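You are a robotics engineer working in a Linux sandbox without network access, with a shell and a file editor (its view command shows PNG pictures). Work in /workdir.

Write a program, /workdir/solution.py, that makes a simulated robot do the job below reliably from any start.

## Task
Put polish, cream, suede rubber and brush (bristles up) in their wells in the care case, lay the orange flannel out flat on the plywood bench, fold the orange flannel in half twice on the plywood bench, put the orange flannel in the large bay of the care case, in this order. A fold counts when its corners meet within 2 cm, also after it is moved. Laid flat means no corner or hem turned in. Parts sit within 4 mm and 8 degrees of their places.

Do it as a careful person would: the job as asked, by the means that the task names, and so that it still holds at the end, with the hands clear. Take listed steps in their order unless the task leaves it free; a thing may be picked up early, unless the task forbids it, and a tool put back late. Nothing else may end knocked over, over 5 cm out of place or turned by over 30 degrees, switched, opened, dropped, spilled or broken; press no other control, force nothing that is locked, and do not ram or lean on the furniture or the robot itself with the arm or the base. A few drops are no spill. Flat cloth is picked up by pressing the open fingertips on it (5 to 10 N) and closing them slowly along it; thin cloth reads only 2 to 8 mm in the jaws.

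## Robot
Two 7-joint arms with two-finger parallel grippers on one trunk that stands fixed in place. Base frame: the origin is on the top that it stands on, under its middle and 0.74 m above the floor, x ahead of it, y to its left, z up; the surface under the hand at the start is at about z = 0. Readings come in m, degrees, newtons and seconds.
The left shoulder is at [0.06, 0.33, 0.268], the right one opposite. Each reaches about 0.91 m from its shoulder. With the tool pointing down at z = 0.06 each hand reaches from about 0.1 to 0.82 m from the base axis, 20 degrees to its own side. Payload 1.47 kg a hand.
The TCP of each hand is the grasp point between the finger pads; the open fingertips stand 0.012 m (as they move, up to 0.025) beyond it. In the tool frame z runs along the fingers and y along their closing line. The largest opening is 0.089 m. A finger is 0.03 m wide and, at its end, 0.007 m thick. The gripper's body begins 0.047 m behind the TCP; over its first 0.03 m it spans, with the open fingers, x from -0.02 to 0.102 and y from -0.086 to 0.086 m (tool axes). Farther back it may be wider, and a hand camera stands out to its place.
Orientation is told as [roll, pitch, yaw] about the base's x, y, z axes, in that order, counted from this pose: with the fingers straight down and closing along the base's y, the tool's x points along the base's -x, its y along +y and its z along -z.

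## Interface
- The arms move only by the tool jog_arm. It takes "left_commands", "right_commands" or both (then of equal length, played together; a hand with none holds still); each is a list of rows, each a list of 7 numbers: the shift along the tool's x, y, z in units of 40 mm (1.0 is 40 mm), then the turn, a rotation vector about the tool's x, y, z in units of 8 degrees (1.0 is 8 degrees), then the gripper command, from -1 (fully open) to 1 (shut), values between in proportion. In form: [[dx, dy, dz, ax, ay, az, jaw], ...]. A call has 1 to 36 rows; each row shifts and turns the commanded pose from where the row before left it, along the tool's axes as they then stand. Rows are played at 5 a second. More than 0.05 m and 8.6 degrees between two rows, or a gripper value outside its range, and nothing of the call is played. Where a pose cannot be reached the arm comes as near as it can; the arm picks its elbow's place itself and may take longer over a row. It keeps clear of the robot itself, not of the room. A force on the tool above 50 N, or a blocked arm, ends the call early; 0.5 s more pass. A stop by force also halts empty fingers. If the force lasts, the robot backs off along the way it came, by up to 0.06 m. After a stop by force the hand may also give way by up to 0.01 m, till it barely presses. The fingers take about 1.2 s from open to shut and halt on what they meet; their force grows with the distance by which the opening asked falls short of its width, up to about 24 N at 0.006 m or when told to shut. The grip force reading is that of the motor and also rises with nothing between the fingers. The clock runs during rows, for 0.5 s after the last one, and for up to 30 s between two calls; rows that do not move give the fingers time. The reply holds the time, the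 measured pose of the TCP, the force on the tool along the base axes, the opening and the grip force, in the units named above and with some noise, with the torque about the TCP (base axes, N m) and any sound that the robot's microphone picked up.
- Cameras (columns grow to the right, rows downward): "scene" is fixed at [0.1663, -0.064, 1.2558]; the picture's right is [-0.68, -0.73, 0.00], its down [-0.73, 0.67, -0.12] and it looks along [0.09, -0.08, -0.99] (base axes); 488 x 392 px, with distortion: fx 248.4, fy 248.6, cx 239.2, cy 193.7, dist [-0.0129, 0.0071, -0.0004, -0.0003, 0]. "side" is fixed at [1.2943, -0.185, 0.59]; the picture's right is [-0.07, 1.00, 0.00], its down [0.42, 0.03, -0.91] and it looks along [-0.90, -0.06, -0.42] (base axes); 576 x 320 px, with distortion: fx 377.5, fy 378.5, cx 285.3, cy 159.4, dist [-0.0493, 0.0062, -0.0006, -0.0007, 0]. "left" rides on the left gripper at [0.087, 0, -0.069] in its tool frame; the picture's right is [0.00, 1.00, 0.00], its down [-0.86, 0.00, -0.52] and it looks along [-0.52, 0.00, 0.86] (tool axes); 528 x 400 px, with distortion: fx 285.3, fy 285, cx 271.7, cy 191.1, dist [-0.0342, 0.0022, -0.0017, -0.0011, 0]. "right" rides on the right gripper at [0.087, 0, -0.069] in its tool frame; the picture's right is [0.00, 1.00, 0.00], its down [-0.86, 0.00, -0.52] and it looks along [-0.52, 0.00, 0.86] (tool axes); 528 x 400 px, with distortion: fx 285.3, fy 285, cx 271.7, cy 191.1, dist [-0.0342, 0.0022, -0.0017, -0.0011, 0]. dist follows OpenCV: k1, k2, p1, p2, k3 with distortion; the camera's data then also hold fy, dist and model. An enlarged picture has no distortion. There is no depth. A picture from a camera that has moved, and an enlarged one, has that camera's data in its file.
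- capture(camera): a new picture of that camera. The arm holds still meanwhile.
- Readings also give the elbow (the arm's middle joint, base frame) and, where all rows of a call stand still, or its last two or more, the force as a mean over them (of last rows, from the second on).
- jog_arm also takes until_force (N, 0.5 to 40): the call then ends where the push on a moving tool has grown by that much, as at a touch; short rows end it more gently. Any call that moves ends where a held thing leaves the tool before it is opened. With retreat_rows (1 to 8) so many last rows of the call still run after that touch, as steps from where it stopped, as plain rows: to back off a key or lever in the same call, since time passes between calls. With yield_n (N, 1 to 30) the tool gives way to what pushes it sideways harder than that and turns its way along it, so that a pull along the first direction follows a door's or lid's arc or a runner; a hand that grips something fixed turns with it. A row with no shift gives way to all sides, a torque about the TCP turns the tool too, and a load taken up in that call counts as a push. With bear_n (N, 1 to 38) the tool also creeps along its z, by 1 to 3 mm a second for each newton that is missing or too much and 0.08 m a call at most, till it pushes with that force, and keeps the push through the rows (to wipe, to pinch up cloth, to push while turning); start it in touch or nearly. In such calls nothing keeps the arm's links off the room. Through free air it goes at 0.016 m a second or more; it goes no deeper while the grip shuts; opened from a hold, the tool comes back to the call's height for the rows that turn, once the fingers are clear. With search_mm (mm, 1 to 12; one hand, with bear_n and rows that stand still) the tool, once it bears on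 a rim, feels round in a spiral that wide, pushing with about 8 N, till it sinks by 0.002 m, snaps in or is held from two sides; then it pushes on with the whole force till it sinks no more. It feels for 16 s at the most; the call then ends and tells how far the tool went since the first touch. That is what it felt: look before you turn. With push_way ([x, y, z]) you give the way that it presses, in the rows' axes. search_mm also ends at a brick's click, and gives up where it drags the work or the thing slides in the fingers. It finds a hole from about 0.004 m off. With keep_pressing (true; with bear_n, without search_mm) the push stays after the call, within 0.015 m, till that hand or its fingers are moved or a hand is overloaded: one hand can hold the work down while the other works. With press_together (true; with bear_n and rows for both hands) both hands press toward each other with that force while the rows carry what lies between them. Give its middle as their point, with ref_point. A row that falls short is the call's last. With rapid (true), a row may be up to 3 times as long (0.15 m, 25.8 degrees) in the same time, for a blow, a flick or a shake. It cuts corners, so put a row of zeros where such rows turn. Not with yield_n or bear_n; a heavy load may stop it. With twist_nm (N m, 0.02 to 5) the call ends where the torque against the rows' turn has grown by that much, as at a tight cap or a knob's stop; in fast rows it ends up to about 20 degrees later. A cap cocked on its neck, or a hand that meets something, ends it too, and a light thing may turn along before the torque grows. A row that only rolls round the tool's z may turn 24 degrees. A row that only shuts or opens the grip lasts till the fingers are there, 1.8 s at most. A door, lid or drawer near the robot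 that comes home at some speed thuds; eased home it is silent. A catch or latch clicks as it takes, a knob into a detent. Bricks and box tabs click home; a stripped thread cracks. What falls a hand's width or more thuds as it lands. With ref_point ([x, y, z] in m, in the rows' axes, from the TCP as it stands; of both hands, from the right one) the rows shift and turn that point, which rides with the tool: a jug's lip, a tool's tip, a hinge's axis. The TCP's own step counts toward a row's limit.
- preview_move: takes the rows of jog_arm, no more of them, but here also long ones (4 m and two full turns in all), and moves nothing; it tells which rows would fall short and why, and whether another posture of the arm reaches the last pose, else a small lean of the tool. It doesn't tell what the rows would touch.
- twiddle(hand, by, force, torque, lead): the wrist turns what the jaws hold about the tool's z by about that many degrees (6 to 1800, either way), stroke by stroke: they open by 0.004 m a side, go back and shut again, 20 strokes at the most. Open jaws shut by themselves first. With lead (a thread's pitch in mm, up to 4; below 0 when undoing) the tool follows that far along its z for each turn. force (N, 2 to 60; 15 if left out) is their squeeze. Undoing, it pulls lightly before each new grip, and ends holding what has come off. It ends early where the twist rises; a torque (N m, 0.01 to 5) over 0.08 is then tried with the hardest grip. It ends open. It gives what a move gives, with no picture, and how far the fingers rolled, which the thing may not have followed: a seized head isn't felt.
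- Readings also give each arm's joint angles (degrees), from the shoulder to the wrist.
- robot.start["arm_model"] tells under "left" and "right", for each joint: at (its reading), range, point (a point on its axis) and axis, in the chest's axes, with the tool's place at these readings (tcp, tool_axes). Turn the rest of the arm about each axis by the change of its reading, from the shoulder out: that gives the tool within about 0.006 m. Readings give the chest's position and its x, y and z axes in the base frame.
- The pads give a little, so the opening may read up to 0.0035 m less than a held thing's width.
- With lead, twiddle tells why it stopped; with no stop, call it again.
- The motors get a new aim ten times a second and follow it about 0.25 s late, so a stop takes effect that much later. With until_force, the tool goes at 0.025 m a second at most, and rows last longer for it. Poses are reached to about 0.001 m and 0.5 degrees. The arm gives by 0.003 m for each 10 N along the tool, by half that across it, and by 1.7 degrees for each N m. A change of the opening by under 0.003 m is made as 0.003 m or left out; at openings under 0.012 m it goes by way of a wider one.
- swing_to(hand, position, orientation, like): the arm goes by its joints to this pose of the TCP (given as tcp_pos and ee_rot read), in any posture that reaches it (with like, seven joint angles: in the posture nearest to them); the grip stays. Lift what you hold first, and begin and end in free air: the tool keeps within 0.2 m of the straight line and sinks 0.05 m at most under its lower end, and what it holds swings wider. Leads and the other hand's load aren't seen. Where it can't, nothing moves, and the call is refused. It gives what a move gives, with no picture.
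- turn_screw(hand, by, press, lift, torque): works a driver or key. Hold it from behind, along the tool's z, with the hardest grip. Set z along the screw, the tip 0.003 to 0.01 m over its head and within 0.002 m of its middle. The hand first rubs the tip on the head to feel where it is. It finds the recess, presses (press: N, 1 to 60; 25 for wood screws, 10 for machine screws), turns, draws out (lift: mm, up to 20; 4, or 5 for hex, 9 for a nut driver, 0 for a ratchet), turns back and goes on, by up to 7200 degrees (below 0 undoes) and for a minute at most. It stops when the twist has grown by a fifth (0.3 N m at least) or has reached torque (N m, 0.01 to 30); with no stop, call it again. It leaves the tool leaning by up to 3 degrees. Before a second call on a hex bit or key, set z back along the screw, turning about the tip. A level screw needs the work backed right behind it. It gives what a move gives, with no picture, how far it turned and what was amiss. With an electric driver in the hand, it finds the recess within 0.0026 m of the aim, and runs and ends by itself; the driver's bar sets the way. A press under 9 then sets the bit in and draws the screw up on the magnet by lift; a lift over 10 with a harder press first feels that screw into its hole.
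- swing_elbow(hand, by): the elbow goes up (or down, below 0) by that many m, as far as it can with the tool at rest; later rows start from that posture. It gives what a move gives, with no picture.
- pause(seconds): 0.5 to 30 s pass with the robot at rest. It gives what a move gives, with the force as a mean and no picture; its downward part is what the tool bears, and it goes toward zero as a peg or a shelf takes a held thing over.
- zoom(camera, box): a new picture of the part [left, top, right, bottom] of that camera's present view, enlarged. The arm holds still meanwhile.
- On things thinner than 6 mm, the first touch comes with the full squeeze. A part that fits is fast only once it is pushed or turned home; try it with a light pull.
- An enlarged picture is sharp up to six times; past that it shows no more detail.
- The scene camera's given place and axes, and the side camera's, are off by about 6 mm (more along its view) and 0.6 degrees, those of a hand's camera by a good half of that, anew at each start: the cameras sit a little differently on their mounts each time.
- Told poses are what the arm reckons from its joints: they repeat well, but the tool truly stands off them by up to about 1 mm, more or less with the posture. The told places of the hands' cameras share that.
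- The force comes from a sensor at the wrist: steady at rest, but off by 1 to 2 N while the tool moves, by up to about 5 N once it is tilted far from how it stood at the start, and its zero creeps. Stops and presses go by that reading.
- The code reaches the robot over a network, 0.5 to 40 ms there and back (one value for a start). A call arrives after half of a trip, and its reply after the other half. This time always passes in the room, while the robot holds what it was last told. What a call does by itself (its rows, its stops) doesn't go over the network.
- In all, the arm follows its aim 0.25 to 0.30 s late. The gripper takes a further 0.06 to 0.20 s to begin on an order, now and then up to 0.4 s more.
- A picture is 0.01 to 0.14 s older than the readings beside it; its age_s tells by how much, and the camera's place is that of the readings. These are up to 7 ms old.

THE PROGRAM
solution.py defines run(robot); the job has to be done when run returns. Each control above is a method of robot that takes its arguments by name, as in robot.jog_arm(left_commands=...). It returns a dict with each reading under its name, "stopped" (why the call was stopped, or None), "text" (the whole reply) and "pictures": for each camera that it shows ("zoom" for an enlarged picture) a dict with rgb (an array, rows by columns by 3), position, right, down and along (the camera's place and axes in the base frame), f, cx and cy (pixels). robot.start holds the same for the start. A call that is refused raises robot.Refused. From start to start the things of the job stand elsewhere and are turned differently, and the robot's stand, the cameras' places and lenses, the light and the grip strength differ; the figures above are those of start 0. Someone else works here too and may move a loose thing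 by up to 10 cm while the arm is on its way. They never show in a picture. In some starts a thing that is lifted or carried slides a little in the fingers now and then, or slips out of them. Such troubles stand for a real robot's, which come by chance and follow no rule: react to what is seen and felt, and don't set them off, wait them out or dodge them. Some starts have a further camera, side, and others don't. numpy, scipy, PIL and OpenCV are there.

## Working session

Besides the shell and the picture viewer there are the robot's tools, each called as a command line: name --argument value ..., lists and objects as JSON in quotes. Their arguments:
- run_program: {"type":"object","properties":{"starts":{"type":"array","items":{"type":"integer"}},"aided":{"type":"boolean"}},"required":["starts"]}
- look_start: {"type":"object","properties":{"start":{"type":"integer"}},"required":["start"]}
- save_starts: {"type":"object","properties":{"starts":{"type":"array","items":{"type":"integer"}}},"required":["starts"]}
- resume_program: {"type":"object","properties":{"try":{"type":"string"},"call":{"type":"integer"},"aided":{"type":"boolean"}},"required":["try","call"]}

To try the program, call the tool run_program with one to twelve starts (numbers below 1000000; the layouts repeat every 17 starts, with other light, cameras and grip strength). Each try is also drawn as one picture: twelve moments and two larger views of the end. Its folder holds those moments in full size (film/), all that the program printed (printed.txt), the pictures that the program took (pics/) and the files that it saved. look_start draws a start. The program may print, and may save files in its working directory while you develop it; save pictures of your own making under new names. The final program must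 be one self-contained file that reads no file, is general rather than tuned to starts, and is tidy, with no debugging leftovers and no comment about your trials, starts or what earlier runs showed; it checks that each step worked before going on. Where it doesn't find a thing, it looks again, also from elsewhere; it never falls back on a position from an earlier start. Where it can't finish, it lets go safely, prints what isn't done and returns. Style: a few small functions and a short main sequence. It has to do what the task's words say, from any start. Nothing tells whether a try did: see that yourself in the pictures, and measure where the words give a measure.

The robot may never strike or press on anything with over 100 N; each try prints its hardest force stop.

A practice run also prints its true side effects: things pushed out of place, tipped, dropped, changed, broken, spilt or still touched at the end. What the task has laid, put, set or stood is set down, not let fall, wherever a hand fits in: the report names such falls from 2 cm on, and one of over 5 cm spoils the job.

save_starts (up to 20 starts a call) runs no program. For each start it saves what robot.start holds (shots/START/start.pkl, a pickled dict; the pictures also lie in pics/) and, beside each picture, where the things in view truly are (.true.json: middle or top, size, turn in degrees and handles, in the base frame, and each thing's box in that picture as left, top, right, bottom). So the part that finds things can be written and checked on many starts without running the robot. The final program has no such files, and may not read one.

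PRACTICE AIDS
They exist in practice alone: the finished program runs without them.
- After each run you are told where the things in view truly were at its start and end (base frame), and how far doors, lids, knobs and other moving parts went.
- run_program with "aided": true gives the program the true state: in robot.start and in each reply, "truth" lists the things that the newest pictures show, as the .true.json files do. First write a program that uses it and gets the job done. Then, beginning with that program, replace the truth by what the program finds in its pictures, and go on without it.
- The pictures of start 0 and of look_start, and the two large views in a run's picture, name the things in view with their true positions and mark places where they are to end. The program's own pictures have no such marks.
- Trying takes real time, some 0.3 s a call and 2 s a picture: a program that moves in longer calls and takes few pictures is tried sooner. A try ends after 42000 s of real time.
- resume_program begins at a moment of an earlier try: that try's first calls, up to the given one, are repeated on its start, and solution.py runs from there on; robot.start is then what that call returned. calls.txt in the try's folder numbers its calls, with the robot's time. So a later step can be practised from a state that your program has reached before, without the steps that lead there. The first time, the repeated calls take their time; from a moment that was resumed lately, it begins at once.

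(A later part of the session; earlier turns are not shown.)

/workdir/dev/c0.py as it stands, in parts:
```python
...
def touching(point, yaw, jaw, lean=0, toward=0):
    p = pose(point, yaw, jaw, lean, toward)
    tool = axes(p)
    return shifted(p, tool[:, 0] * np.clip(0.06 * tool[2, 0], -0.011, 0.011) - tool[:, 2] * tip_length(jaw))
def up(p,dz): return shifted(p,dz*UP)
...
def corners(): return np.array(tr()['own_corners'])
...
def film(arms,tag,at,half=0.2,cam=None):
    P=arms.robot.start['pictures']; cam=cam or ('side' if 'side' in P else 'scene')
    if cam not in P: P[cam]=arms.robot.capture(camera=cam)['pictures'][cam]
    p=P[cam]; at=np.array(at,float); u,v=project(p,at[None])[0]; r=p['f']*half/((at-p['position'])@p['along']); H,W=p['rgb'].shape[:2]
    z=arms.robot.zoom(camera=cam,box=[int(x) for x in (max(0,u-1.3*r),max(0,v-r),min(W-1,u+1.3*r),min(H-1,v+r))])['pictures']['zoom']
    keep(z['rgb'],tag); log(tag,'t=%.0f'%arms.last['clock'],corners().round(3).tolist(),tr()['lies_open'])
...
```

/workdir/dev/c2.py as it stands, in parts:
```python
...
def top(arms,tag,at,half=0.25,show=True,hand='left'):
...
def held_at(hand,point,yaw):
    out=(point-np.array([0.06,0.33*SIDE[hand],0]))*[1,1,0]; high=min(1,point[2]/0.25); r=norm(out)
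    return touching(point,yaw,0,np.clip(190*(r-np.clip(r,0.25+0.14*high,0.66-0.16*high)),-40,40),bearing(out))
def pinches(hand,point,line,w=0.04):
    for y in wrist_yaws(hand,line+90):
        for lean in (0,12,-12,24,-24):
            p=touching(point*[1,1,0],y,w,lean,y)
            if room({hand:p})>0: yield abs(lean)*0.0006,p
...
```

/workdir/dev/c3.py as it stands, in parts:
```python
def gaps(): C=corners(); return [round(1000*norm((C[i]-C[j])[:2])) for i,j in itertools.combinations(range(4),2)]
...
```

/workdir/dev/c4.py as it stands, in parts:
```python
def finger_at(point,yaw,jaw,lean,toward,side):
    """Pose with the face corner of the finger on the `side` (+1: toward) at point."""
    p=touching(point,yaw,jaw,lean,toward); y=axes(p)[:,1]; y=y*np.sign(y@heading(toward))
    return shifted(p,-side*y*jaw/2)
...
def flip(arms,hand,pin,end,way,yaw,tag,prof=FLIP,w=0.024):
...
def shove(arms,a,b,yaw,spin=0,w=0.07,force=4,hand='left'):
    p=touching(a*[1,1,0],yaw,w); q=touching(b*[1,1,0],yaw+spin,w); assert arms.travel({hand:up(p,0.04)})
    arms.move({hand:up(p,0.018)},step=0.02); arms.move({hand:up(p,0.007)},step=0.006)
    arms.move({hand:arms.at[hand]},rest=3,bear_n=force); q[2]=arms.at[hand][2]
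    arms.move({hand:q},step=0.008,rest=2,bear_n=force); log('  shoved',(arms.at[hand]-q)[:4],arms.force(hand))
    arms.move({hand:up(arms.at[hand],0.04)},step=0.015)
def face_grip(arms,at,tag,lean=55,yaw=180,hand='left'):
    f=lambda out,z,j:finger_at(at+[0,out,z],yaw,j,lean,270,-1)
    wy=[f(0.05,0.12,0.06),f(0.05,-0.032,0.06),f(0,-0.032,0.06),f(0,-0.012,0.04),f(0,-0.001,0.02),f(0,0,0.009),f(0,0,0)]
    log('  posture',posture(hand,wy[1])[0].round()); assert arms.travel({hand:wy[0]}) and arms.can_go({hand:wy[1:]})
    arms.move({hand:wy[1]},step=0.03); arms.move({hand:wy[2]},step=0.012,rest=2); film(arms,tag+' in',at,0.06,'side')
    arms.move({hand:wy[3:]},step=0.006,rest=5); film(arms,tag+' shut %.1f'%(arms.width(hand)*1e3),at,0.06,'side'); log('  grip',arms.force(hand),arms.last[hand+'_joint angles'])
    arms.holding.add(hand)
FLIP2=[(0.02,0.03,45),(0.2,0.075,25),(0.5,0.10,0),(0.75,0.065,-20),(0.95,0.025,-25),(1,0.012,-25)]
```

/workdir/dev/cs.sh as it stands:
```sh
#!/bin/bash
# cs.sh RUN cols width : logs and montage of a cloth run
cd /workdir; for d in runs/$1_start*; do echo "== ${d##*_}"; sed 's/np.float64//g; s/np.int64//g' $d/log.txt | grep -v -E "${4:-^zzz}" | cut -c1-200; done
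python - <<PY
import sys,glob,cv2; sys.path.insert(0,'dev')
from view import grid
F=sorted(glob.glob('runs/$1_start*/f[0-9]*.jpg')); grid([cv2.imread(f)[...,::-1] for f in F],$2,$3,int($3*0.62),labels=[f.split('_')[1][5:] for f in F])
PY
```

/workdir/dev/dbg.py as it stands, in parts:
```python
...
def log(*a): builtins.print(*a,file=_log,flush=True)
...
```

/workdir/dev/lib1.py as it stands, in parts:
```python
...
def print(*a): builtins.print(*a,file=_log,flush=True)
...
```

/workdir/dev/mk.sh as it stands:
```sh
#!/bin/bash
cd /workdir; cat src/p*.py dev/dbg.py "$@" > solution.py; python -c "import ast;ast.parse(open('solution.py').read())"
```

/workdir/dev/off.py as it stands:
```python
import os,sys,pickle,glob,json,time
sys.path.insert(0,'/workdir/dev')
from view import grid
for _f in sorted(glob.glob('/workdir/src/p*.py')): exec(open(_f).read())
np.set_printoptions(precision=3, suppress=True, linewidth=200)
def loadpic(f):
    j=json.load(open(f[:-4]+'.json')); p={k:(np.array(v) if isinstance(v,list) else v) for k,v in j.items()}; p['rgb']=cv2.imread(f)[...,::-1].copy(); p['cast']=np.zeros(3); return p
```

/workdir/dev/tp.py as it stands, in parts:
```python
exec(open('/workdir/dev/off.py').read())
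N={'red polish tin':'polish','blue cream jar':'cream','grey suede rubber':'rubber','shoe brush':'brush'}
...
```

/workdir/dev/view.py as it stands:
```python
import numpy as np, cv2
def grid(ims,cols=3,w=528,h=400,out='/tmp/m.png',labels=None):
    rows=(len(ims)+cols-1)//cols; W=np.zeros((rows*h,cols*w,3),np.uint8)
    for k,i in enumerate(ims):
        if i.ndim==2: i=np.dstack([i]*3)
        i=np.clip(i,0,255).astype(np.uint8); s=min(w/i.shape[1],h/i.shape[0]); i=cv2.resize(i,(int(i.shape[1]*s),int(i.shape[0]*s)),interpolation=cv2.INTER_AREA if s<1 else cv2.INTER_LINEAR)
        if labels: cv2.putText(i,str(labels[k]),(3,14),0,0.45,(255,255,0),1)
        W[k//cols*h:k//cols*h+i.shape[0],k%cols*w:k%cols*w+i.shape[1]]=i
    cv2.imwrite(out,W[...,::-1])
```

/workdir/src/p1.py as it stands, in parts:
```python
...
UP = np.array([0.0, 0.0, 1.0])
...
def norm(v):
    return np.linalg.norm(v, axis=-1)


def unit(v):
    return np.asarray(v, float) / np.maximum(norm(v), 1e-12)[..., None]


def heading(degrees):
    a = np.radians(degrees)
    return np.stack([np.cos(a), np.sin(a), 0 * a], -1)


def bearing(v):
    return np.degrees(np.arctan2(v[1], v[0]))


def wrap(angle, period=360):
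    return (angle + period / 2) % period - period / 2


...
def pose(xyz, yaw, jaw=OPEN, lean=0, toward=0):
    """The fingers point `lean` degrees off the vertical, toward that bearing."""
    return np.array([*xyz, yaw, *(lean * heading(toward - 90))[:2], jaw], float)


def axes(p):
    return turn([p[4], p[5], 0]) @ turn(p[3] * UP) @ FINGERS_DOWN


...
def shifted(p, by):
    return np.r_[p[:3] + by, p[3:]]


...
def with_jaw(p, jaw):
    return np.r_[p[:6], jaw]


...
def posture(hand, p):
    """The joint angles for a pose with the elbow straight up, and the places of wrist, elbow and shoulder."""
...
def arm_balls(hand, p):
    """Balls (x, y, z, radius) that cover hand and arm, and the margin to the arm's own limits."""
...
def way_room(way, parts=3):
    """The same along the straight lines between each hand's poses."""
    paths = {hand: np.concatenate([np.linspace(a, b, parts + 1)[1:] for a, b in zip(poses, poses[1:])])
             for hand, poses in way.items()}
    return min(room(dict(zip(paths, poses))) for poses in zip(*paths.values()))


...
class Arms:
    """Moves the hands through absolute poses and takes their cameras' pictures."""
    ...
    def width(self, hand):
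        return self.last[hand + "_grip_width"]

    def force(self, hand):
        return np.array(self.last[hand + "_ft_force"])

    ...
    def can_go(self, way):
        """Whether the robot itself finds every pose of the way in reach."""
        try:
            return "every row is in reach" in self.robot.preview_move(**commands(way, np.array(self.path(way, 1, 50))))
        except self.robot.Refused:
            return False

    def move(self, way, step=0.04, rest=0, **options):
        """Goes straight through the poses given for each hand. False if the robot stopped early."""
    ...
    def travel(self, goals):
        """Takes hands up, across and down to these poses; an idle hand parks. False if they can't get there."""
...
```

View /tmp/m.png

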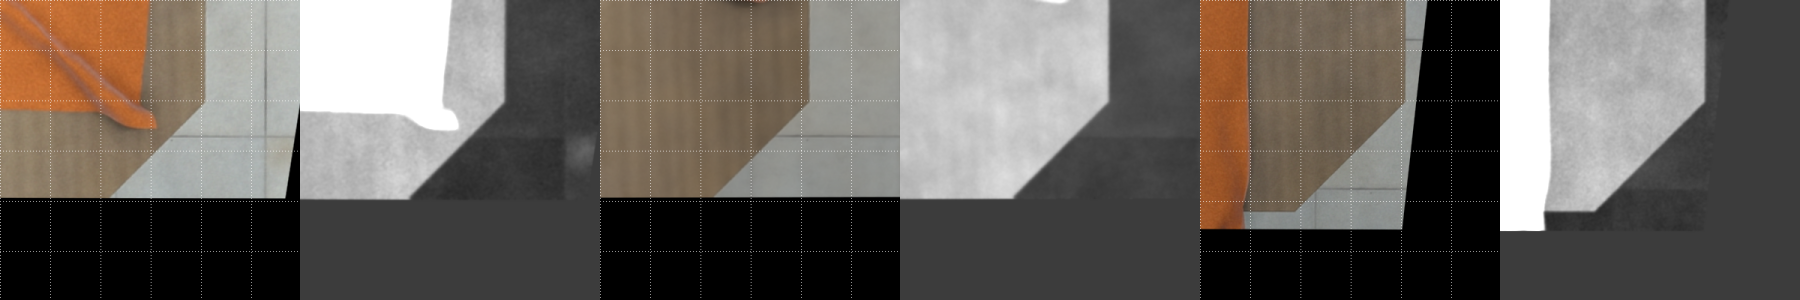

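```bash
cd /workdir; python - <<'EOF'
s=open('dev/c4.py').read()
a=s.index('def face_grip'); b=s.index('FLIP2=')
s=s[:a]+'''def touch_edge(arms,at,out,z,yaw,lean=50,hand='left'):
    f=lambda o,z,j:finger_at(at+o*heading(out)+z*UP,yaw,j,lean,out+180,-1)
    log('  posture',posture(hand,f(0.03,z,0.06))[0].round(),arm_balls(hand,f(0.03,z,0.06))[1]); assert arms.travel({hand:f(0.03,0.1,0.06)}) and arms.can_go({hand:[f(0.03,z,0.06),f(-0.02,z,0.06)]})
    arms.move({hand:f(0.03,0.03,0.06)}); assert arms.move({hand:f(0.03,z,0.06)},until_force=5)
    arms.move({hand:f(-0.02,z,0.06)},until_force=3,step=0.004); o=(arms.at[hand]-f(0,z,0.06))[:3]@heading(out); log('  edge at',o,arms.force(hand))
    arms.move({hand:[f(0.03,z,0.06),f(0.03,0.1,0.06)]}); return at+o*heading(out)
def face_grip(arms,at,out,tag,yaw,lean=50,hand='left'):
    f=lambda o,z,j:finger_at(at+o*heading(out)+z*UP,yaw,j,lean,out+180,-1)
    wy=[f(0.035,0.1,0.06),f(0.035,-0.032,0.06),f(0,-0.032,0.06),f(0,-0.012,0.04),f(0,-0.001,0.02),f(0,0,0.009),f(0,0,0)]
    assert arms.travel({hand:wy[0]}) and arms.can_go({hand:wy[1:]})
    assert arms.move({hand:wy[1]},step=0.02); assert arms.move({hand:wy[2]},step=0.012,rest=2); film(arms,tag+' in',at,0.06,'side')
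    assert arms.move({hand:wy[3:]},step=0.006,rest=5); film(arms,tag+' shut %.1f'%(arms.width(hand)*1e3),at,0.06,'side'); log('  grip',arms.force(hand),arms.last[hand+'_joint angles'])
    arms.holding.add(hand)
'''+s[b:]
open('dev/c4.py','w').write(s)
EOF
cat > dev/c1.py <<'EOF'
def run(robot):
    arms=Arms(robot); case=np.array([0.442,-0.16]); view=np.array([0.43,case[1]+0.45,0])
    arms.robot.capture(camera='scene'); C=corners(); log(C,gaps())
    E=touch_edge(arms,np.array([case[0]+0.1,case[1]+0.562,0]),45,-0.015,135); log(E)
    a=np.array([0.415,0.345-0.09,0]); shove(arms,a,E+(0.026-0.09)*heading(45),180,-45,0.08)
    C,T=top(arms,'edge',view,0.18); log(C,gaps())
    u,v=heading(45),heading(135); at=E+0.004*u+((C[2:].mean(0)-E)@v-0.055)*v; face_grip(arms,at,45,'g',135)
    end=C[:2].mean(0)*[1,1,0]+0.022*u-0.055*v
    flip(arms,'left',at,end,225,135,'f',FLIP2,0.016)
    C,T=top(arms,'end',view-[0.03,0.03,0],0.15); log(C,gaps())
EOF
dev/mk.sh dev/c0.py dev/c2.py dev/c3.py dev/c4.py dev/c1.py
```

```text
(no output)
```

resume_program --try "027_start0" --call 90 --aided true

```text
start 0: the program ran to its end; ended at 232 s after 52 calls; force stops 0; side effects: none; picture: runs/035_start0/film.png
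truly, at the start (base frame, m): red polish tin middle [0.272, -0.315, 0.025], turned 90.0 degrees; blue cream jar middle [0.285, 0.074, 0.02], turned -176.0 degrees; shoe brush middle [0.247, -0.17, 0.028], turned 169.0 degrees; grey suede rubber middle [0.292, -0.058, 0.024], turned -130.0 degrees; orange flannel middle [0.347, 0.228, 0.019], its own corners [[0.432, 0.246, 0.001], [0.34, 0.307, 0.001], [0.243, 0.209, 0.011], [0.421, 0.149, 0.005]], 28% lying open; plywood bench top [0.202, -0.21, 0.0], turned 90.0 degrees; large bay of the care case top [0.442, -0.233, 0.017], turned 90.0 degrees; wooden care case middle [0.442, -0.16, 0.027], turned 90.0 degrees; care kit board middle [0.387, -0.16, 0.006], turned 90.0 degrees
truly, at the end (base frame, m): red polish tin middle [0.272, -0.315, 0.025], turned 90.0 degrees; blue cream jar middle [0.232, 0.068, 0.02], turned 6.0 degrees; shoe brush middle [0.247, -0.17, 0.028], turned 169.0 degrees; grey suede rubber middle [0.292, -0.058, 0.024], turned -130.0 degrees; orange flannel middle [0.389, 0.258, 0.006], its own corners [[0.314, 0.276, 0.001], [0.326, 0.292, 0.001], [0.313, 0.252, 0.03], [0.277, 0.254, 0.022]], 31% lying open; plywood bench top [0.202, -0.21, 0.0], turned 90.0 degrees; large bay of the care case top [0.442, -0.233, 0.017], turned 90.0 degrees
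```

```bash
cd /workdir; dev/cs.sh 035 3 520 pinched
```

```text
== start0
[[0.342 0.055 0.008]
 [0.339 0.07  0.001]
 [0.368 0.366 0.001]
 [0.344 0.341 0.001]] [15, 312, 286, 297, 271, 35]
  posture [-20.  65.   0.  57.  20. 105. -68.] 0.020706821177033152
  edge at 0.0044167795979606125 [ 1.2  1.2 -1.1]
[0.5451 0.4051 0.    ]
  shoved [ 0.0009 -0.0004 -0.0002 -0.3   ] [-0.6 -1.   4.1]
edge t=200 z [0.008, 0.001, -0.037, -0.008] 0.49 area 0.54 sides [0.284 0.017 0.274 0.037] [(None, 0), (0, 0), (None, 13), (3, 20)]
[[ 0.308  0.267  0.008]
 [ 0.317  0.28   0.001]
 [ 0.526  0.453 -0.037]
 [ 0.508  0.468 -0.008]] [16, 287, 284, 271, 268, 23]
g in t=207 [[0.308, 0.267, 0.008], [0.317, 0.28, 0.001], [0.517, 0.443, -0.039], [0.508, 0.469, -0.008]] 0.49
g shut 3.2 t=211 [[0.319, 0.28, 0.007], [0.328, 0.294, 0.001], [0.517, 0.439, -0.004], [0.528, 0.469, -0.009]] 0.49
  grip [-1.7 -1.5  8.3] [-20.1, 64.9, -0.7, 56.7, 20.2, 105.3, -69.1]
f lift 3.2 t=214 [[0.319, 0.28, 0.007], [0.328, 0.294, 0.001], [0.513, 0.438, 0.019], [0.527, 0.469, 0.018]] 0.48
f down t=221 [[0.316, 0.276, 0.009], [0.326, 0.292, 0.001], [0.342, 0.283, 0.012], [0.31, 0.288, 0.042]] 0.25
f open t=223 [[0.315, 0.277, 0.006], [0.326, 0.292, 0.001], [0.347, 0.286, 0.014], [0.305, 0.285, 0.036]] 0.26
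f comb t=224 [[0.315, 0.276, 0.007], [0.326, 0.291, 0.001], [0.337, 0.276, 0.015], [0.299, 0.277, 0.038]] 0.27
f off t=227 [[0.314, 0.275, 0.005], [0.326, 0.291, 0.001], [0.329, 0.267, 0.058], [0.295, 0.273, 0.051]] 0.28
end t=232 z [0.001, 0.001, 0.03, 0.022] 0.31 area 0.34 sides [0.048 0.02  0.051 0.037] [(3, 2), (None, 2), (None, 2), (None, 11)]
[[0.314 0.276 0.001]
 [0.326 0.292 0.001]
 [0.313 0.252 0.03 ]
 [0.277 0.254 0.022]] [20, 24, 43, 42, 62, 36]
```

View /tmp/m.png

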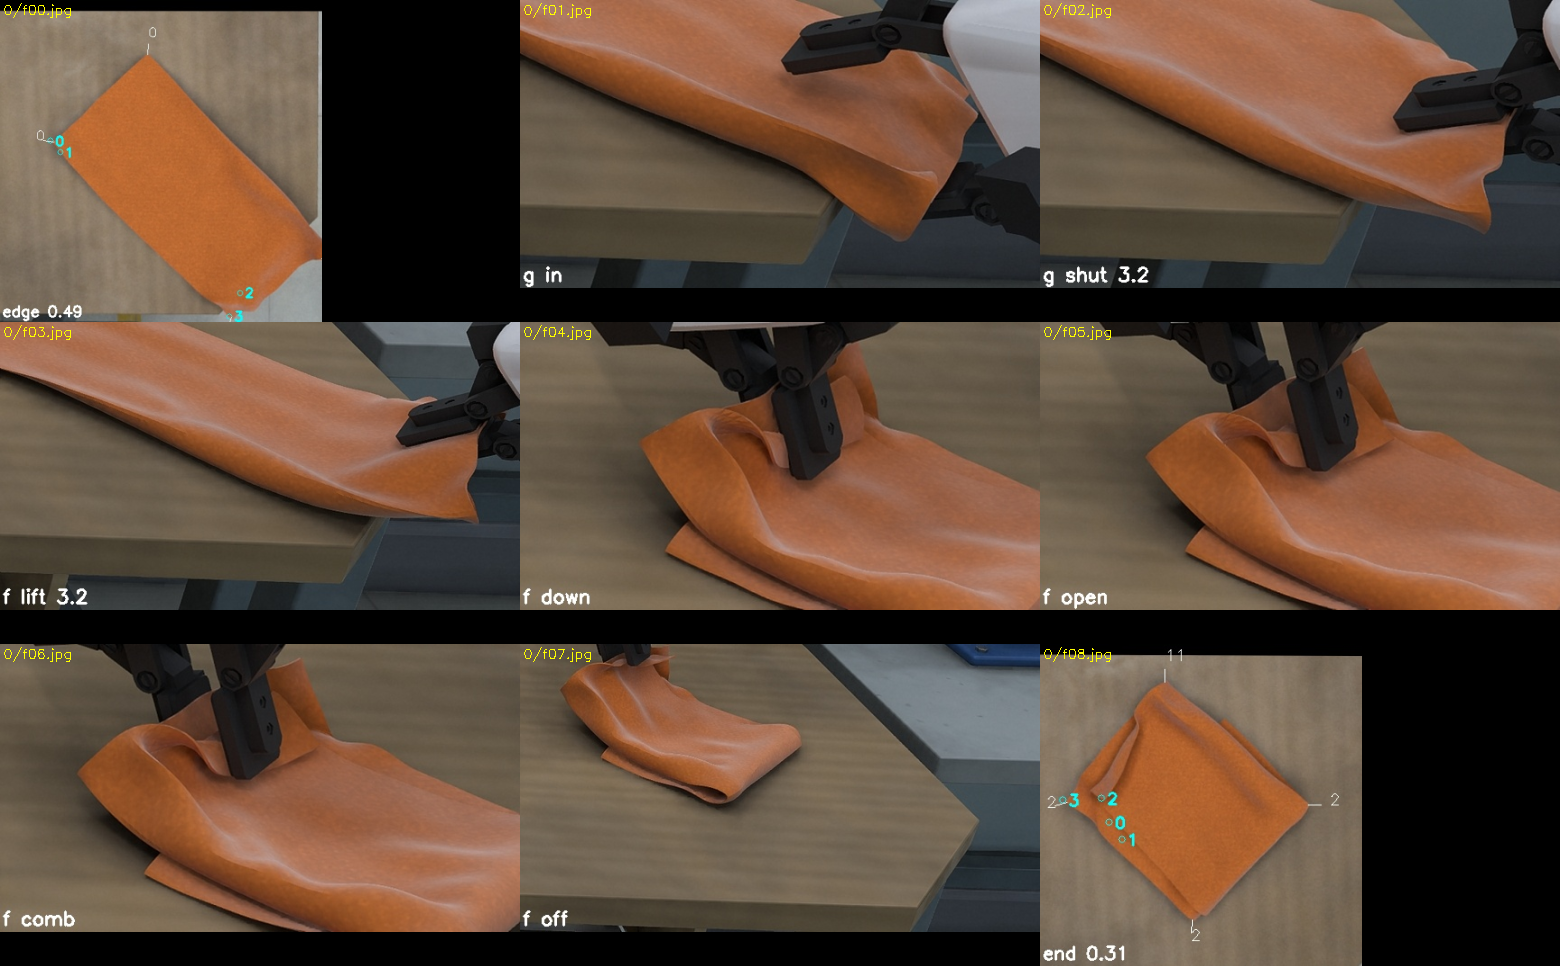

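```bash
cd /workdir; cat > dev/c5.py <<'EOF'
def choose(arms,options,tries=4):
    """options: hand -> [(cost, way)]"""
    plans=[]
    for combo in itertools.product(*options.values()):
        wy={h:o[1] for h,o in zip(options,combo)}; plans.append((min(0.02,way_room(wy,2))-sum(o[0] for o in combo),wy))
    for m,wy in sorted(plans,key=lambda p:-p[0])[:tries]:
        if m>-0.015 and arms.travel({h:w[0] for h,w in wy.items() if h not in arms.holding}) and arms.can_go({h:w[1:] for h,w in wy.items()}):
            log('  plan %.3f'%m,{h:w[1][3:6].round().tolist() for h,w in wy.items()}); return wy
    log('  no plan',sorted([round(p[0],3) for p in plans])[::-1][:4])
def pinch2(arms,at,into,force=7,stride=0.006):
    """the inner finger stays still"""
    arms.move({h:up(p,0.016) for h,p in at.items()},step=0.02)
    arms.move({h:up(p,0.005) for h,p in at.items()},step=0.006)
    w=max(p[6] for p in at.values()); n=int(np.ceil((w-0.009)/stride))
    arms.move({h:[with_jaw(shifted(arms.at[h],(w-max(j,0.003))/2*heading(into[h])),j) for j in [w]*4+list(np.linspace(w,0.009,n+1)[1:])+[0]*3] for h in at},bear_n=force)
    arms.holding|=set(at); log('  pinched',{h:(arms.width(h),round(arms.at[h][2],4)) for h in at})
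FL1=[(0.02,0.03,0),(0.2,0.07,0),(0.5,0.10,0),(0.75,0.062,15),(0.93,0.025,20),(1,0.009,20)]
def flip1(arms,pairs,diag,w,depth,a,tag,prof=FL1,comb=0.03):
    """pairs: hand -> (corner, target corner)"""
    mid=np.mean([c for c,t in pairs.values()],0); opts={}; into={}; out={}
    for h,(c,t) in pairs.items():
        c,t=c*[1,1,0],t*[1,1,0]; u=unit(t-c); v=unit((mid-c)*[1,1,0]); v=unit(v-v@u*u)
        d,e=(unit(u+v),unit(v-u)) if diag else (u,-u); side=0 if diag else a*v
        pin,end=c+depth*d+side,t+depth*e+side; into[h]=bearing(d); out[h]=-e; spin=wrap(bearing(-e)-bearing(d))
        opts[h]=[]
        for cost,p in pinches(h,pin-w/2*d,into[h],w):
            def at(s,z,l):
                q=held_at(h,pin+s*(end-pin)+z*UP,p[3]+spin*np.clip(s*1.3,0,1)); q[4:6]+=pose(pin,0,0,l,bearing(e))[4:6]
                return touching(pin+s*(end-pin)+z*UP,q[3],0,norm(q[4:6]),bearing(q[4:6])+90)
            opts[h].append((cost,[up(p,0.06),p,*[at(*k) for k in prof]]))
    wy=choose(arms,opts); pinch2(arms,{h:x[1] for h,x in wy.items()},into); c=np.mean([t for c,t in pairs.values()],0)
    arms.move({h:x[2:5] for h,x in wy.items()},step=0.012,rest=2); film(arms,tag+' apex',(mid+c)/2+0.04*UP,0.14,'side')
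    arms.move({h:x[5:] for h,x in wy.items()},step=0.012,rest=2); film(arms,tag+' down',c,0.14,'side')
    arms.move({h:[with_jaw(shifted(x[-1],j/2*axes(x[-1])[:,1]*np.sign(axes(x[-1])[:,1]@out[h])+j*0.4*UP),j) for j in (0.008,0.016,0.024,0.032)] for h,x in wy.items()},rest=2); log(' open',corners().round(3).tolist())
    arms.move({h:[shifted(arms.at[h],comb*out[h]),shifted(arms.at[h],(comb+0.01)*out[h]+0.04*UP)] for h in wy},step=0.008,rest=2); film(arms,tag+' off',c,0.14,'side'); arms.holding.clear()
def ordered():
    C=corners(); near=C[np.argsort(C[:,0])[:2]]; far=C[np.argsort(C[:,0])[2:]]; return near[np.argsort(near[:,1])],far[np.argsort(far[:,1])]
EOF
cat > dev/c1.py <<'EOF'
def run(robot):
    arms=Arms(robot); case=np.array([0.442,-0.16]); view=np.array([0.40,case[1]+0.37,0])
    arms.robot.capture(camera='scene'); N,F=ordered(); log(N,F)
    flip1(arms,{'right':(F[0],N[0]),'left':(F[1],N[1])},True,0.036,0.044,0,'diag')
    C,T=top(arms,'end',view-[0.05,0,0],0.18); log(C,gaps())
EOF
dev/mk.sh dev/c0.py dev/c2.py dev/c3.py dev/c4.py dev/c5.py dev/c1.py
```

```text
(no output)
```

resume_program --try "026_start0" --call 64 --aided true

```text
start 0: the program crashed; ended at 125 s after 1 calls; force stops 0; side effects: none; picture: runs/036_start0/film.png
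truly, at the start (base frame, m): red polish tin middle [0.272, -0.315, 0.025], turned 90.0 degrees; blue cream jar middle [0.285, 0.074, 0.02], turned -176.0 degrees; shoe brush middle [0.247, -0.17, 0.028], turned 169.0 degrees; grey suede rubber middle [0.292, -0.058, 0.024], turned -130.0 degrees; orange flannel middle [0.347, 0.228, 0.019], its own corners [[0.432, 0.246, 0.001], [0.34, 0.307, 0.001], [0.243, 0.209, 0.011], [0.421, 0.149, 0.005]], 28% lying open; plywood bench top [0.202, -0.21, 0.0], turned 90.0 degrees; large bay of the care case top [0.442, -0.233, 0.017], turned 90.0 degrees; wooden care case middle [0.442, -0.16, 0.027], turned 90.0 degrees; care kit board middle [0.387, -0.16, 0.006], turned 90.0 degrees
truly, at the end (base frame, m): red polish tin middle [0.272, -0.315, 0.025], turned 90.0 degrees; blue cream jar middle [0.232, 0.068, 0.02], turned 6.0 degrees; shoe brush middle [0.247, -0.17, 0.028], turned 169.0 degrees; grey suede rubber middle [0.292, -0.058, 0.024], turned -130.0 degrees; orange flannel middle [0.391, 0.214, 0.002], its own corners [[0.262, 0.058, 0.004], [0.542, 0.082, 0.003], [0.529, 0.372, 0.001], [0.247, 0.337, 0.001]], 96% lying open; plywood bench top [0.202, -0.21, 0.0], turned 90.0 degrees; large bay of the care case top [0.442, -0.233, 0.017], turned 90.0 degrees
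Traceback (most recent call last):
  File "solution.py", line 1296, in run
    flip1(arms,{'right':(F[0],N[0]),'left':(F[1],N[1])},True,0.036,0.044,0,'diag')
    ~~~~~^^^^^^^^^^^^^^^^^^^^^^^^^^^^^^^^^^^^^^^^^^^^^^^^^^^^^^^^^^^^^^^^^^^^^^^^^
  File "solution.py", line 1286, in flip1
    wy=choose(arms,opts); pinch2(arms,{h:x[1] for h,x in wy.items()},into); c=np.mean([t for c,t in pairs.values()],0)
                                                         ^^^^^^^^
AttributeError: 'NoneType' object has no attribute 'items'
```

```bash
cd /workdir; dev/cs.sh 036 4 450
```

```text
== start0
[[0.262 0.058 0.004]
 [0.247 0.337 0.001]] [[0.542 0.082 0.003]
 [0.529 0.372 0.001]]
  no plan [(-0.025), (-0.025), (-0.032), (-0.032)]Traceback (most recent call last):
  File "<stdin>", line 3, in <module>
  File "/workdir/dev/view.py", line 9, in grid
    cv2.imwrite(out,W[...,::-1])
    ~~~~~~~~~~~^^^^^^^^^^^^^^^^^
cv2.error: OpenCV(4.12.0) /io/opencv/modules/imgcodecs/src/loadsave.cpp:1146: error: (-215:Assertion failed) !_img.empty() in function 'imwrite'
```

View /tmp/m.png

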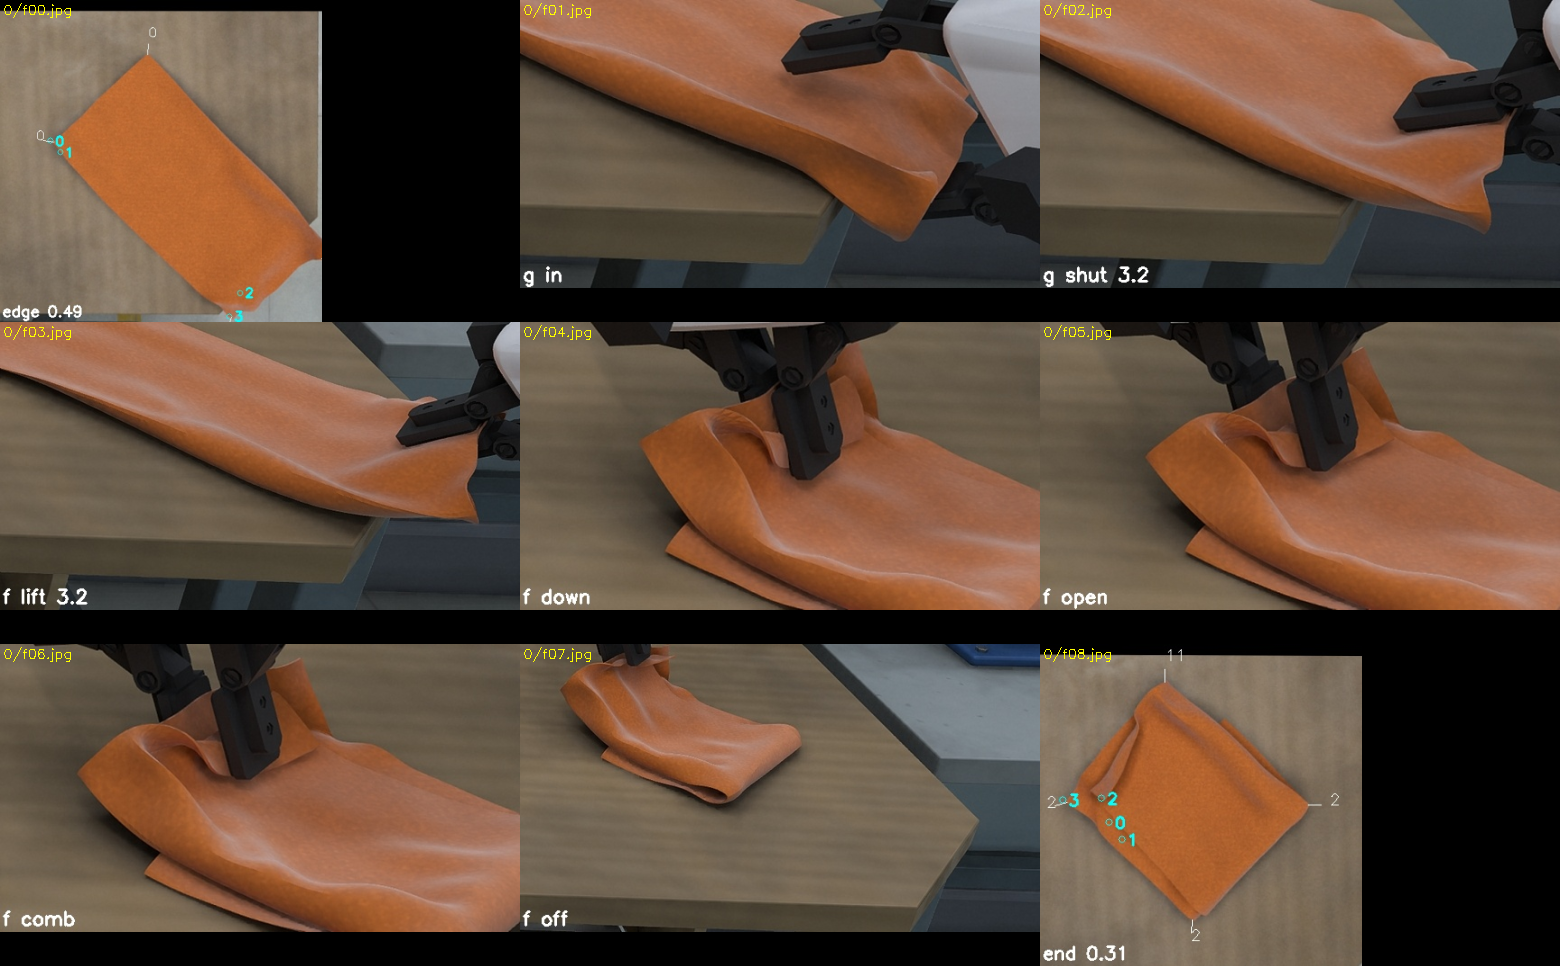

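```bash
cd /workdir; python - <<'EOF'
s=open('dev/c5.py').read()
s=s.replace('''def flip1(arms,pairs,diag,w,depth,a,tag,prof=FL1,comb=0.03):
    """pairs: hand -> (corner, target corner)"""
''','''def flip_options(pairs,diag,w,depth,a,prof):
''').replace('''    wy=choose(arms,opts); pinch2(''','''    return opts,into,out,mid
def flip1(arms,pairs,diag,w,depth,a,tag,prof=FL1,comb=0.03):
    opts,into,out,mid=flip_options(pairs,diag,w,depth,a,prof)
    wy=choose(arms,opts); pinch2(''')
open('dev/c5.py','w').write(s)
exec(open('dev/off.py').read())
for f in ('c0','c2','c5'): exec(open('dev/%s.py'%f).read())
for mid in ([0.391,0.214],[0.417,0.2],[0.367,0.2],[0.367,0.15]):
    m=np.r_[mid,0]; N=[m+[-.144,s*.144,0] for s in (-1,1)]; F=[m+[.144,s*.144,0] for s in (-1,1)]
    for name,(A,B) in (('far->near',(F,N)),('near->far',(N,F))):
        r=[]
        for diag in (0,1):
          for k in (0,0.5,1):
            opts,*_=flip_options({'right':(A[0],B[0]),'left':(A[1],B[1])},diag,0.036,0.044,0.02,[(s,z,l*k) for s,z,l in FL1])
            best=max(((min(0.02,way_room({h:o[1] for h,o in zip(opts,c)},2))-sum(o[0] for o in c)) for c in itertools.product(*opts.values())),default=-1); r.append(round(float(best),3))
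        print(mid,name,r)
EOF
```

```text
[0.391, 0.214] far->near [0.007, -0.012, -0.032, 0.005, -0.007, -0.015]
[0.391, 0.214] near->far [-0.009, -0.009, -0.009, -0.004, -0.004, -0.004]
[0.417, 0.2] far->near [0.008, -0.01, -0.055, 0.007, -0.005, -0.012]
[0.417, 0.2] near->far [0.001, 0.001, 0.001, 0.004, 0.004, 0.004]
[0.367, 0.2] far->near [0.006, -0.013, -0.049, 0.004, -0.01, -0.025]
[0.367, 0.2] near->far [-1.0, -1.0, -1.0, -0.005, -0.005, -0.005]
[0.367, 0.15] far->near [0.006, -0.012, -0.044, 0.006, -0.011, -0.038]
[0.367, 0.15] near->far [-0.008, -0.008, -0.008, -0.006, -0.006, -0.006]
```

```bash
cd /workdir; sed -i 's/^FL1=.*/FL1=[(0.02,0.03,0),(0.2,0.07,0),(0.5,0.10,0),(0.75,0.062,0),(0.93,0.025,0),(1,0.009,0)]/; s/+j\*0.4\*UP/+j*0.1*UP/' dev/c5.py; dev/mk.sh dev/c0.py dev/c2.py dev/c3.py dev/c4.py dev/c5.py dev/c1.py
```

```text
(no output)
```

resume_program --try "026_start0" --call 64 --aided true

```text
start 0: the program ran to its end; ended at 162 s after 26 calls; force stops 0; side effects: none; picture: runs/037_start0/film.png
truly, at the start (base frame, m): red polish tin middle [0.272, -0.315, 0.025], turned 90.0 degrees; blue cream jar middle [0.285, 0.074, 0.02], turned -176.0 degrees; shoe brush middle [0.247, -0.17, 0.028], turned 169.0 degrees; grey suede rubber middle [0.292, -0.058, 0.024], turned -130.0 degrees; orange flannel middle [0.347, 0.228, 0.019], its own corners [[0.432, 0.246, 0.001], [0.34, 0.307, 0.001], [0.243, 0.209, 0.011], [0.421, 0.149, 0.005]], 28% lying open; plywood bench top [0.202, -0.21, 0.0], turned 90.0 degrees; large bay of the care case top [0.442, -0.233, 0.017], turned 90.0 degrees; wooden care case middle [0.442, -0.16, 0.027], turned 90.0 degrees; care kit board middle [0.387, -0.16, 0.006],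 turned 90.0 degrees
truly, at the end (base frame, m): red polish tin middle [0.272, -0.315, 0.025], turned 90.0 degrees; blue cream jar middle [0.208, 0.066, 0.02], turned -5.0 degrees; shoe brush middle [0.247, -0.17, 0.028], turned 169.0 degrees; grey suede rubber middle [0.292, -0.058, 0.024], turned -130.0 degrees; orange flannel middle [0.343, 0.197, 0.006], its own corners [[0.248, 0.059, 0.004], [0.297, 0.095, 0.019], [0.475, 0.228, 0.001], [0.25, 0.341, 0.001]], 60% lying open; plywood bench top [0.202, -0.21, 0.0], turned 90.0 degrees; large bay of the care case top [0.442, -0.233, 0.017], turned 90.0 degrees; wooden care case middle [0.442, -0.16, 0.027], turned 90.0 degrees; care kit board middle [0.387, -0.16, 0.006], turned 90.0 degrees
truly, parts that move: far heel margin turns from 0 (shut) to 80 (open) degrees: 74.5 at the start, 74.5 to 74.5 on the way, 74.5 at the end; near waist margin turns from 0 (shut) to 80 (open) degrees: 75.9 at the start, 75.9 to 75.9 on the way, 75.9 at the end; far waist margin turns from 0 (shut) to 80 (open) degrees: 74.1 at the start, 74.1 to 74.1 on the way, 74.1 at the end; near ball margin turns from 0 (shut) to 80 (open) degrees: 77.9 at the start, 77.9 to 77.9 on the way, 77.9 at the end
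```

```bash
cd /workdir; sed -i "s/True,0.036,0.044,0,'diag'/False,0.034,0.040,0.02,'hem'/" dev/c1.py; dev/mk.sh dev/c0.py dev/c2.py dev/c3.py dev/c4.py dev/c5.py dev/c1.py
```

```text
(no output)
```

resume_program --try "026_start0" --call 64 --aided true

```text
start 0: the program ran to its end; ended at 165 s after 26 calls; force stops 0; side effects: none; picture: runs/038_start0/film.png
truly, at the start (base frame, m): red polish tin middle [0.272, -0.315, 0.025], turned 90.0 degrees; blue cream jar middle [0.285, 0.074, 0.02], turned -176.0 degrees; shoe brush middle [0.247, -0.17, 0.028], turned 169.0 degrees; grey suede rubber middle [0.292, -0.058, 0.024], turned -130.0 degrees; orange flannel middle [0.347, 0.228, 0.019], its own corners [[0.432, 0.246, 0.001], [0.34, 0.307, 0.001], [0.243, 0.209, 0.011], [0.421, 0.149, 0.005]], 28% lying open; plywood bench top [0.202, -0.21, 0.0], turned 90.0 degrees; large bay of the care case top [0.442, -0.233, 0.017], turned 90.0 degrees; wooden care case middle [0.442, -0.16, 0.027], turned 90.0 degrees; care kit board middle [0.387, -0.16, 0.006], turned 90.0 degrees
truly, at the end (base frame, m): red polish tin middle [0.272, -0.315, 0.025], turned 90.0 degrees; blue cream jar middle [0.186, 0.062, 0.02], turned -173.0 degrees; shoe brush middle [0.247, -0.17, 0.028], turned 169.0 degrees; grey suede rubber middle [0.292, -0.058, 0.024], turned -130.0 degrees; orange flannel middle [0.326, 0.204, 0.004], its own corners [[0.252, 0.055, 0.003], [0.315, 0.063, 0.013], [0.301, 0.347, 0.016], [0.243, 0.34, 0.001]], 50% lying open; plywood bench top [0.202, -0.21, 0.0], turned 90.0 degrees; large bay of the care case top [0.442, -0.233, 0.017], turned 90.0 degrees
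truly, parts that move: far heel margin turns from 0 (shut) to 80 (open) degrees: 74.5 at the start, 74.5 to 74.5 on the way, 74.5 at the end; near waist margin turns from 0 (shut) to 80 (open) degrees: 75.9 at the start, 75.9 to 75.9 on the way, 75.9 at the end; far waist margin turns from 0 (shut) to 80 (open) degrees: 74.1 at the start, 74.1 to 74.1 on the way, 74.1 at the end
```

```bash
cd /workdir; dev/cs.sh '03[78]' 4 450
```

```text
== start0
[[0.262 0.058 0.004]
 [0.247 0.337 0.001]] [[0.542 0.082 0.003]
 [0.529 0.372 0.001]]
  plan 0.006 {'right': [-130.0, -0.0, 0.0], 'left': [322.0, -0.0, -0.0]}
  pinched {'right': (0.0027, (0.0265)), 'left': (0.0012, (0.0262))}
diag apex t=144 [[0.259, 0.058, 0.003], [0.401, 0.102, 0.086], [0.525, 0.302, 0.001], [0.248, 0.341, 0.001]] 0.71
diag down t=147 [[0.249, 0.059, 0.003], [0.297, 0.097, 0.003], [0.475, 0.228, 0.001], [0.25, 0.341, 0.001]] 0.59
 open [[0.248, 0.059, 0.004], [0.299, 0.096, 0.01], [0.475, 0.228, 0.001], [0.25, 0.341, 0.001]]
diag off t=152 [[0.248, 0.059, 0.004], [0.297, 0.095, 0.019], [0.475, 0.228, 0.001], [0.25, 0.341, 0.001]] 0.6
  STOP t 154.0 stopped in row 2 (left hand): the arm was blocked (upper arm on something outside); the commanded po jog_arm {} [[0.9, -48.1, -4.1, 173.5, -4.1, 61.3, 52.6], [35.1, 0.8, 27.9, 135.9, -0
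  no travel t 154.0 {'left': [0.35, 0.18, 0.35, 270.0, 20.0, -0.0]}
end t=162 z [0.004, 0.019, 0.001, 0.001] 0.6 area 0.67 sides [0.282 0.063 0.223 0.252] [(None, 0), (2, 1), (0, 1), (3, 6)]
[[0.248 0.059 0.004]
 [0.297 0.095 0.019]
 [0.475 0.228 0.001]
 [0.25  0.341 0.001]] [61, 283, 282, 222, 250, 252]
== start0
[[0.262 0.058 0.004]
 [0.247 0.337 0.001]] [[0.542 0.082 0.003]
 [0.529 0.372 0.001]]
  plan 0.007 {'right': [-85.0, -0.0, -0.0], 'left': [97.0, 0.0, 0.0]}
  pinched {'right': (0.0027, (0.0268)), 'left': (0.002, (0.0263))}
hem apex t=146 [[0.26, 0.056, 0.003], [0.405, 0.071, 0.081], [0.389, 0.349, 0.085], [0.249, 0.339, 0.001]] 0.58
hem down t=149 [[0.252, 0.055, 0.003], [0.316, 0.063, 0.004], [0.289, 0.34, 0.005], [0.243, 0.34, 0.001]] 0.5
 open [[0.252, 0.055, 0.003], [0.315, 0.063, 0.013], [0.288, 0.339, 0.011], [0.243, 0.34, 0.001]]
hem off t=154 [[0.252, 0.055, 0.003], [0.315, 0.063, 0.013], [0.301, 0.347, 0.016], [0.243, 0.34, 0.001]] 0.5
  STOP t 155.3 stopped in row 2 (left hand): the arm was blocked (upper arm on something outside); the commanded po jog_arm {} [[10.4, -47.6, -8.4, 176.7, -7.2, 55.6, -73.6], [53.7, 7.4, 12.0, 132.2, 
  no travel t 155.3 {'left': [0.35, 0.18, 0.35, 270.0, 20.0, -0.0]}
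  STOP t 157.6 stopped in row 2 (left hand): the arm was blocked (upper arm on something outside); the commanded po jog_arm {} [[11.1, -48.3, -8.1, 170.9, -6.4, 63.1, -73.6], [53.3, 3.1, 12.5, 130.3, 
  no travel t 157.6 {'left': [0.35, 0.14, 0.36, 90.0, -5.0, 0.0]}
end t=165 z [0.003, 0.013, 0.016, 0.001] 0.5 area 0.57 sides [0.285 0.064 0.284 0.06 ] [(None, 3), (None, 4), (0, 5), (3, 11)]
[[0.252 0.055 0.003]
 [0.315 0.063 0.013]
 [0.301 0.347 0.016]
 [0.243 0.34  0.001]] [64, 296, 285, 284, 286, 58]
```

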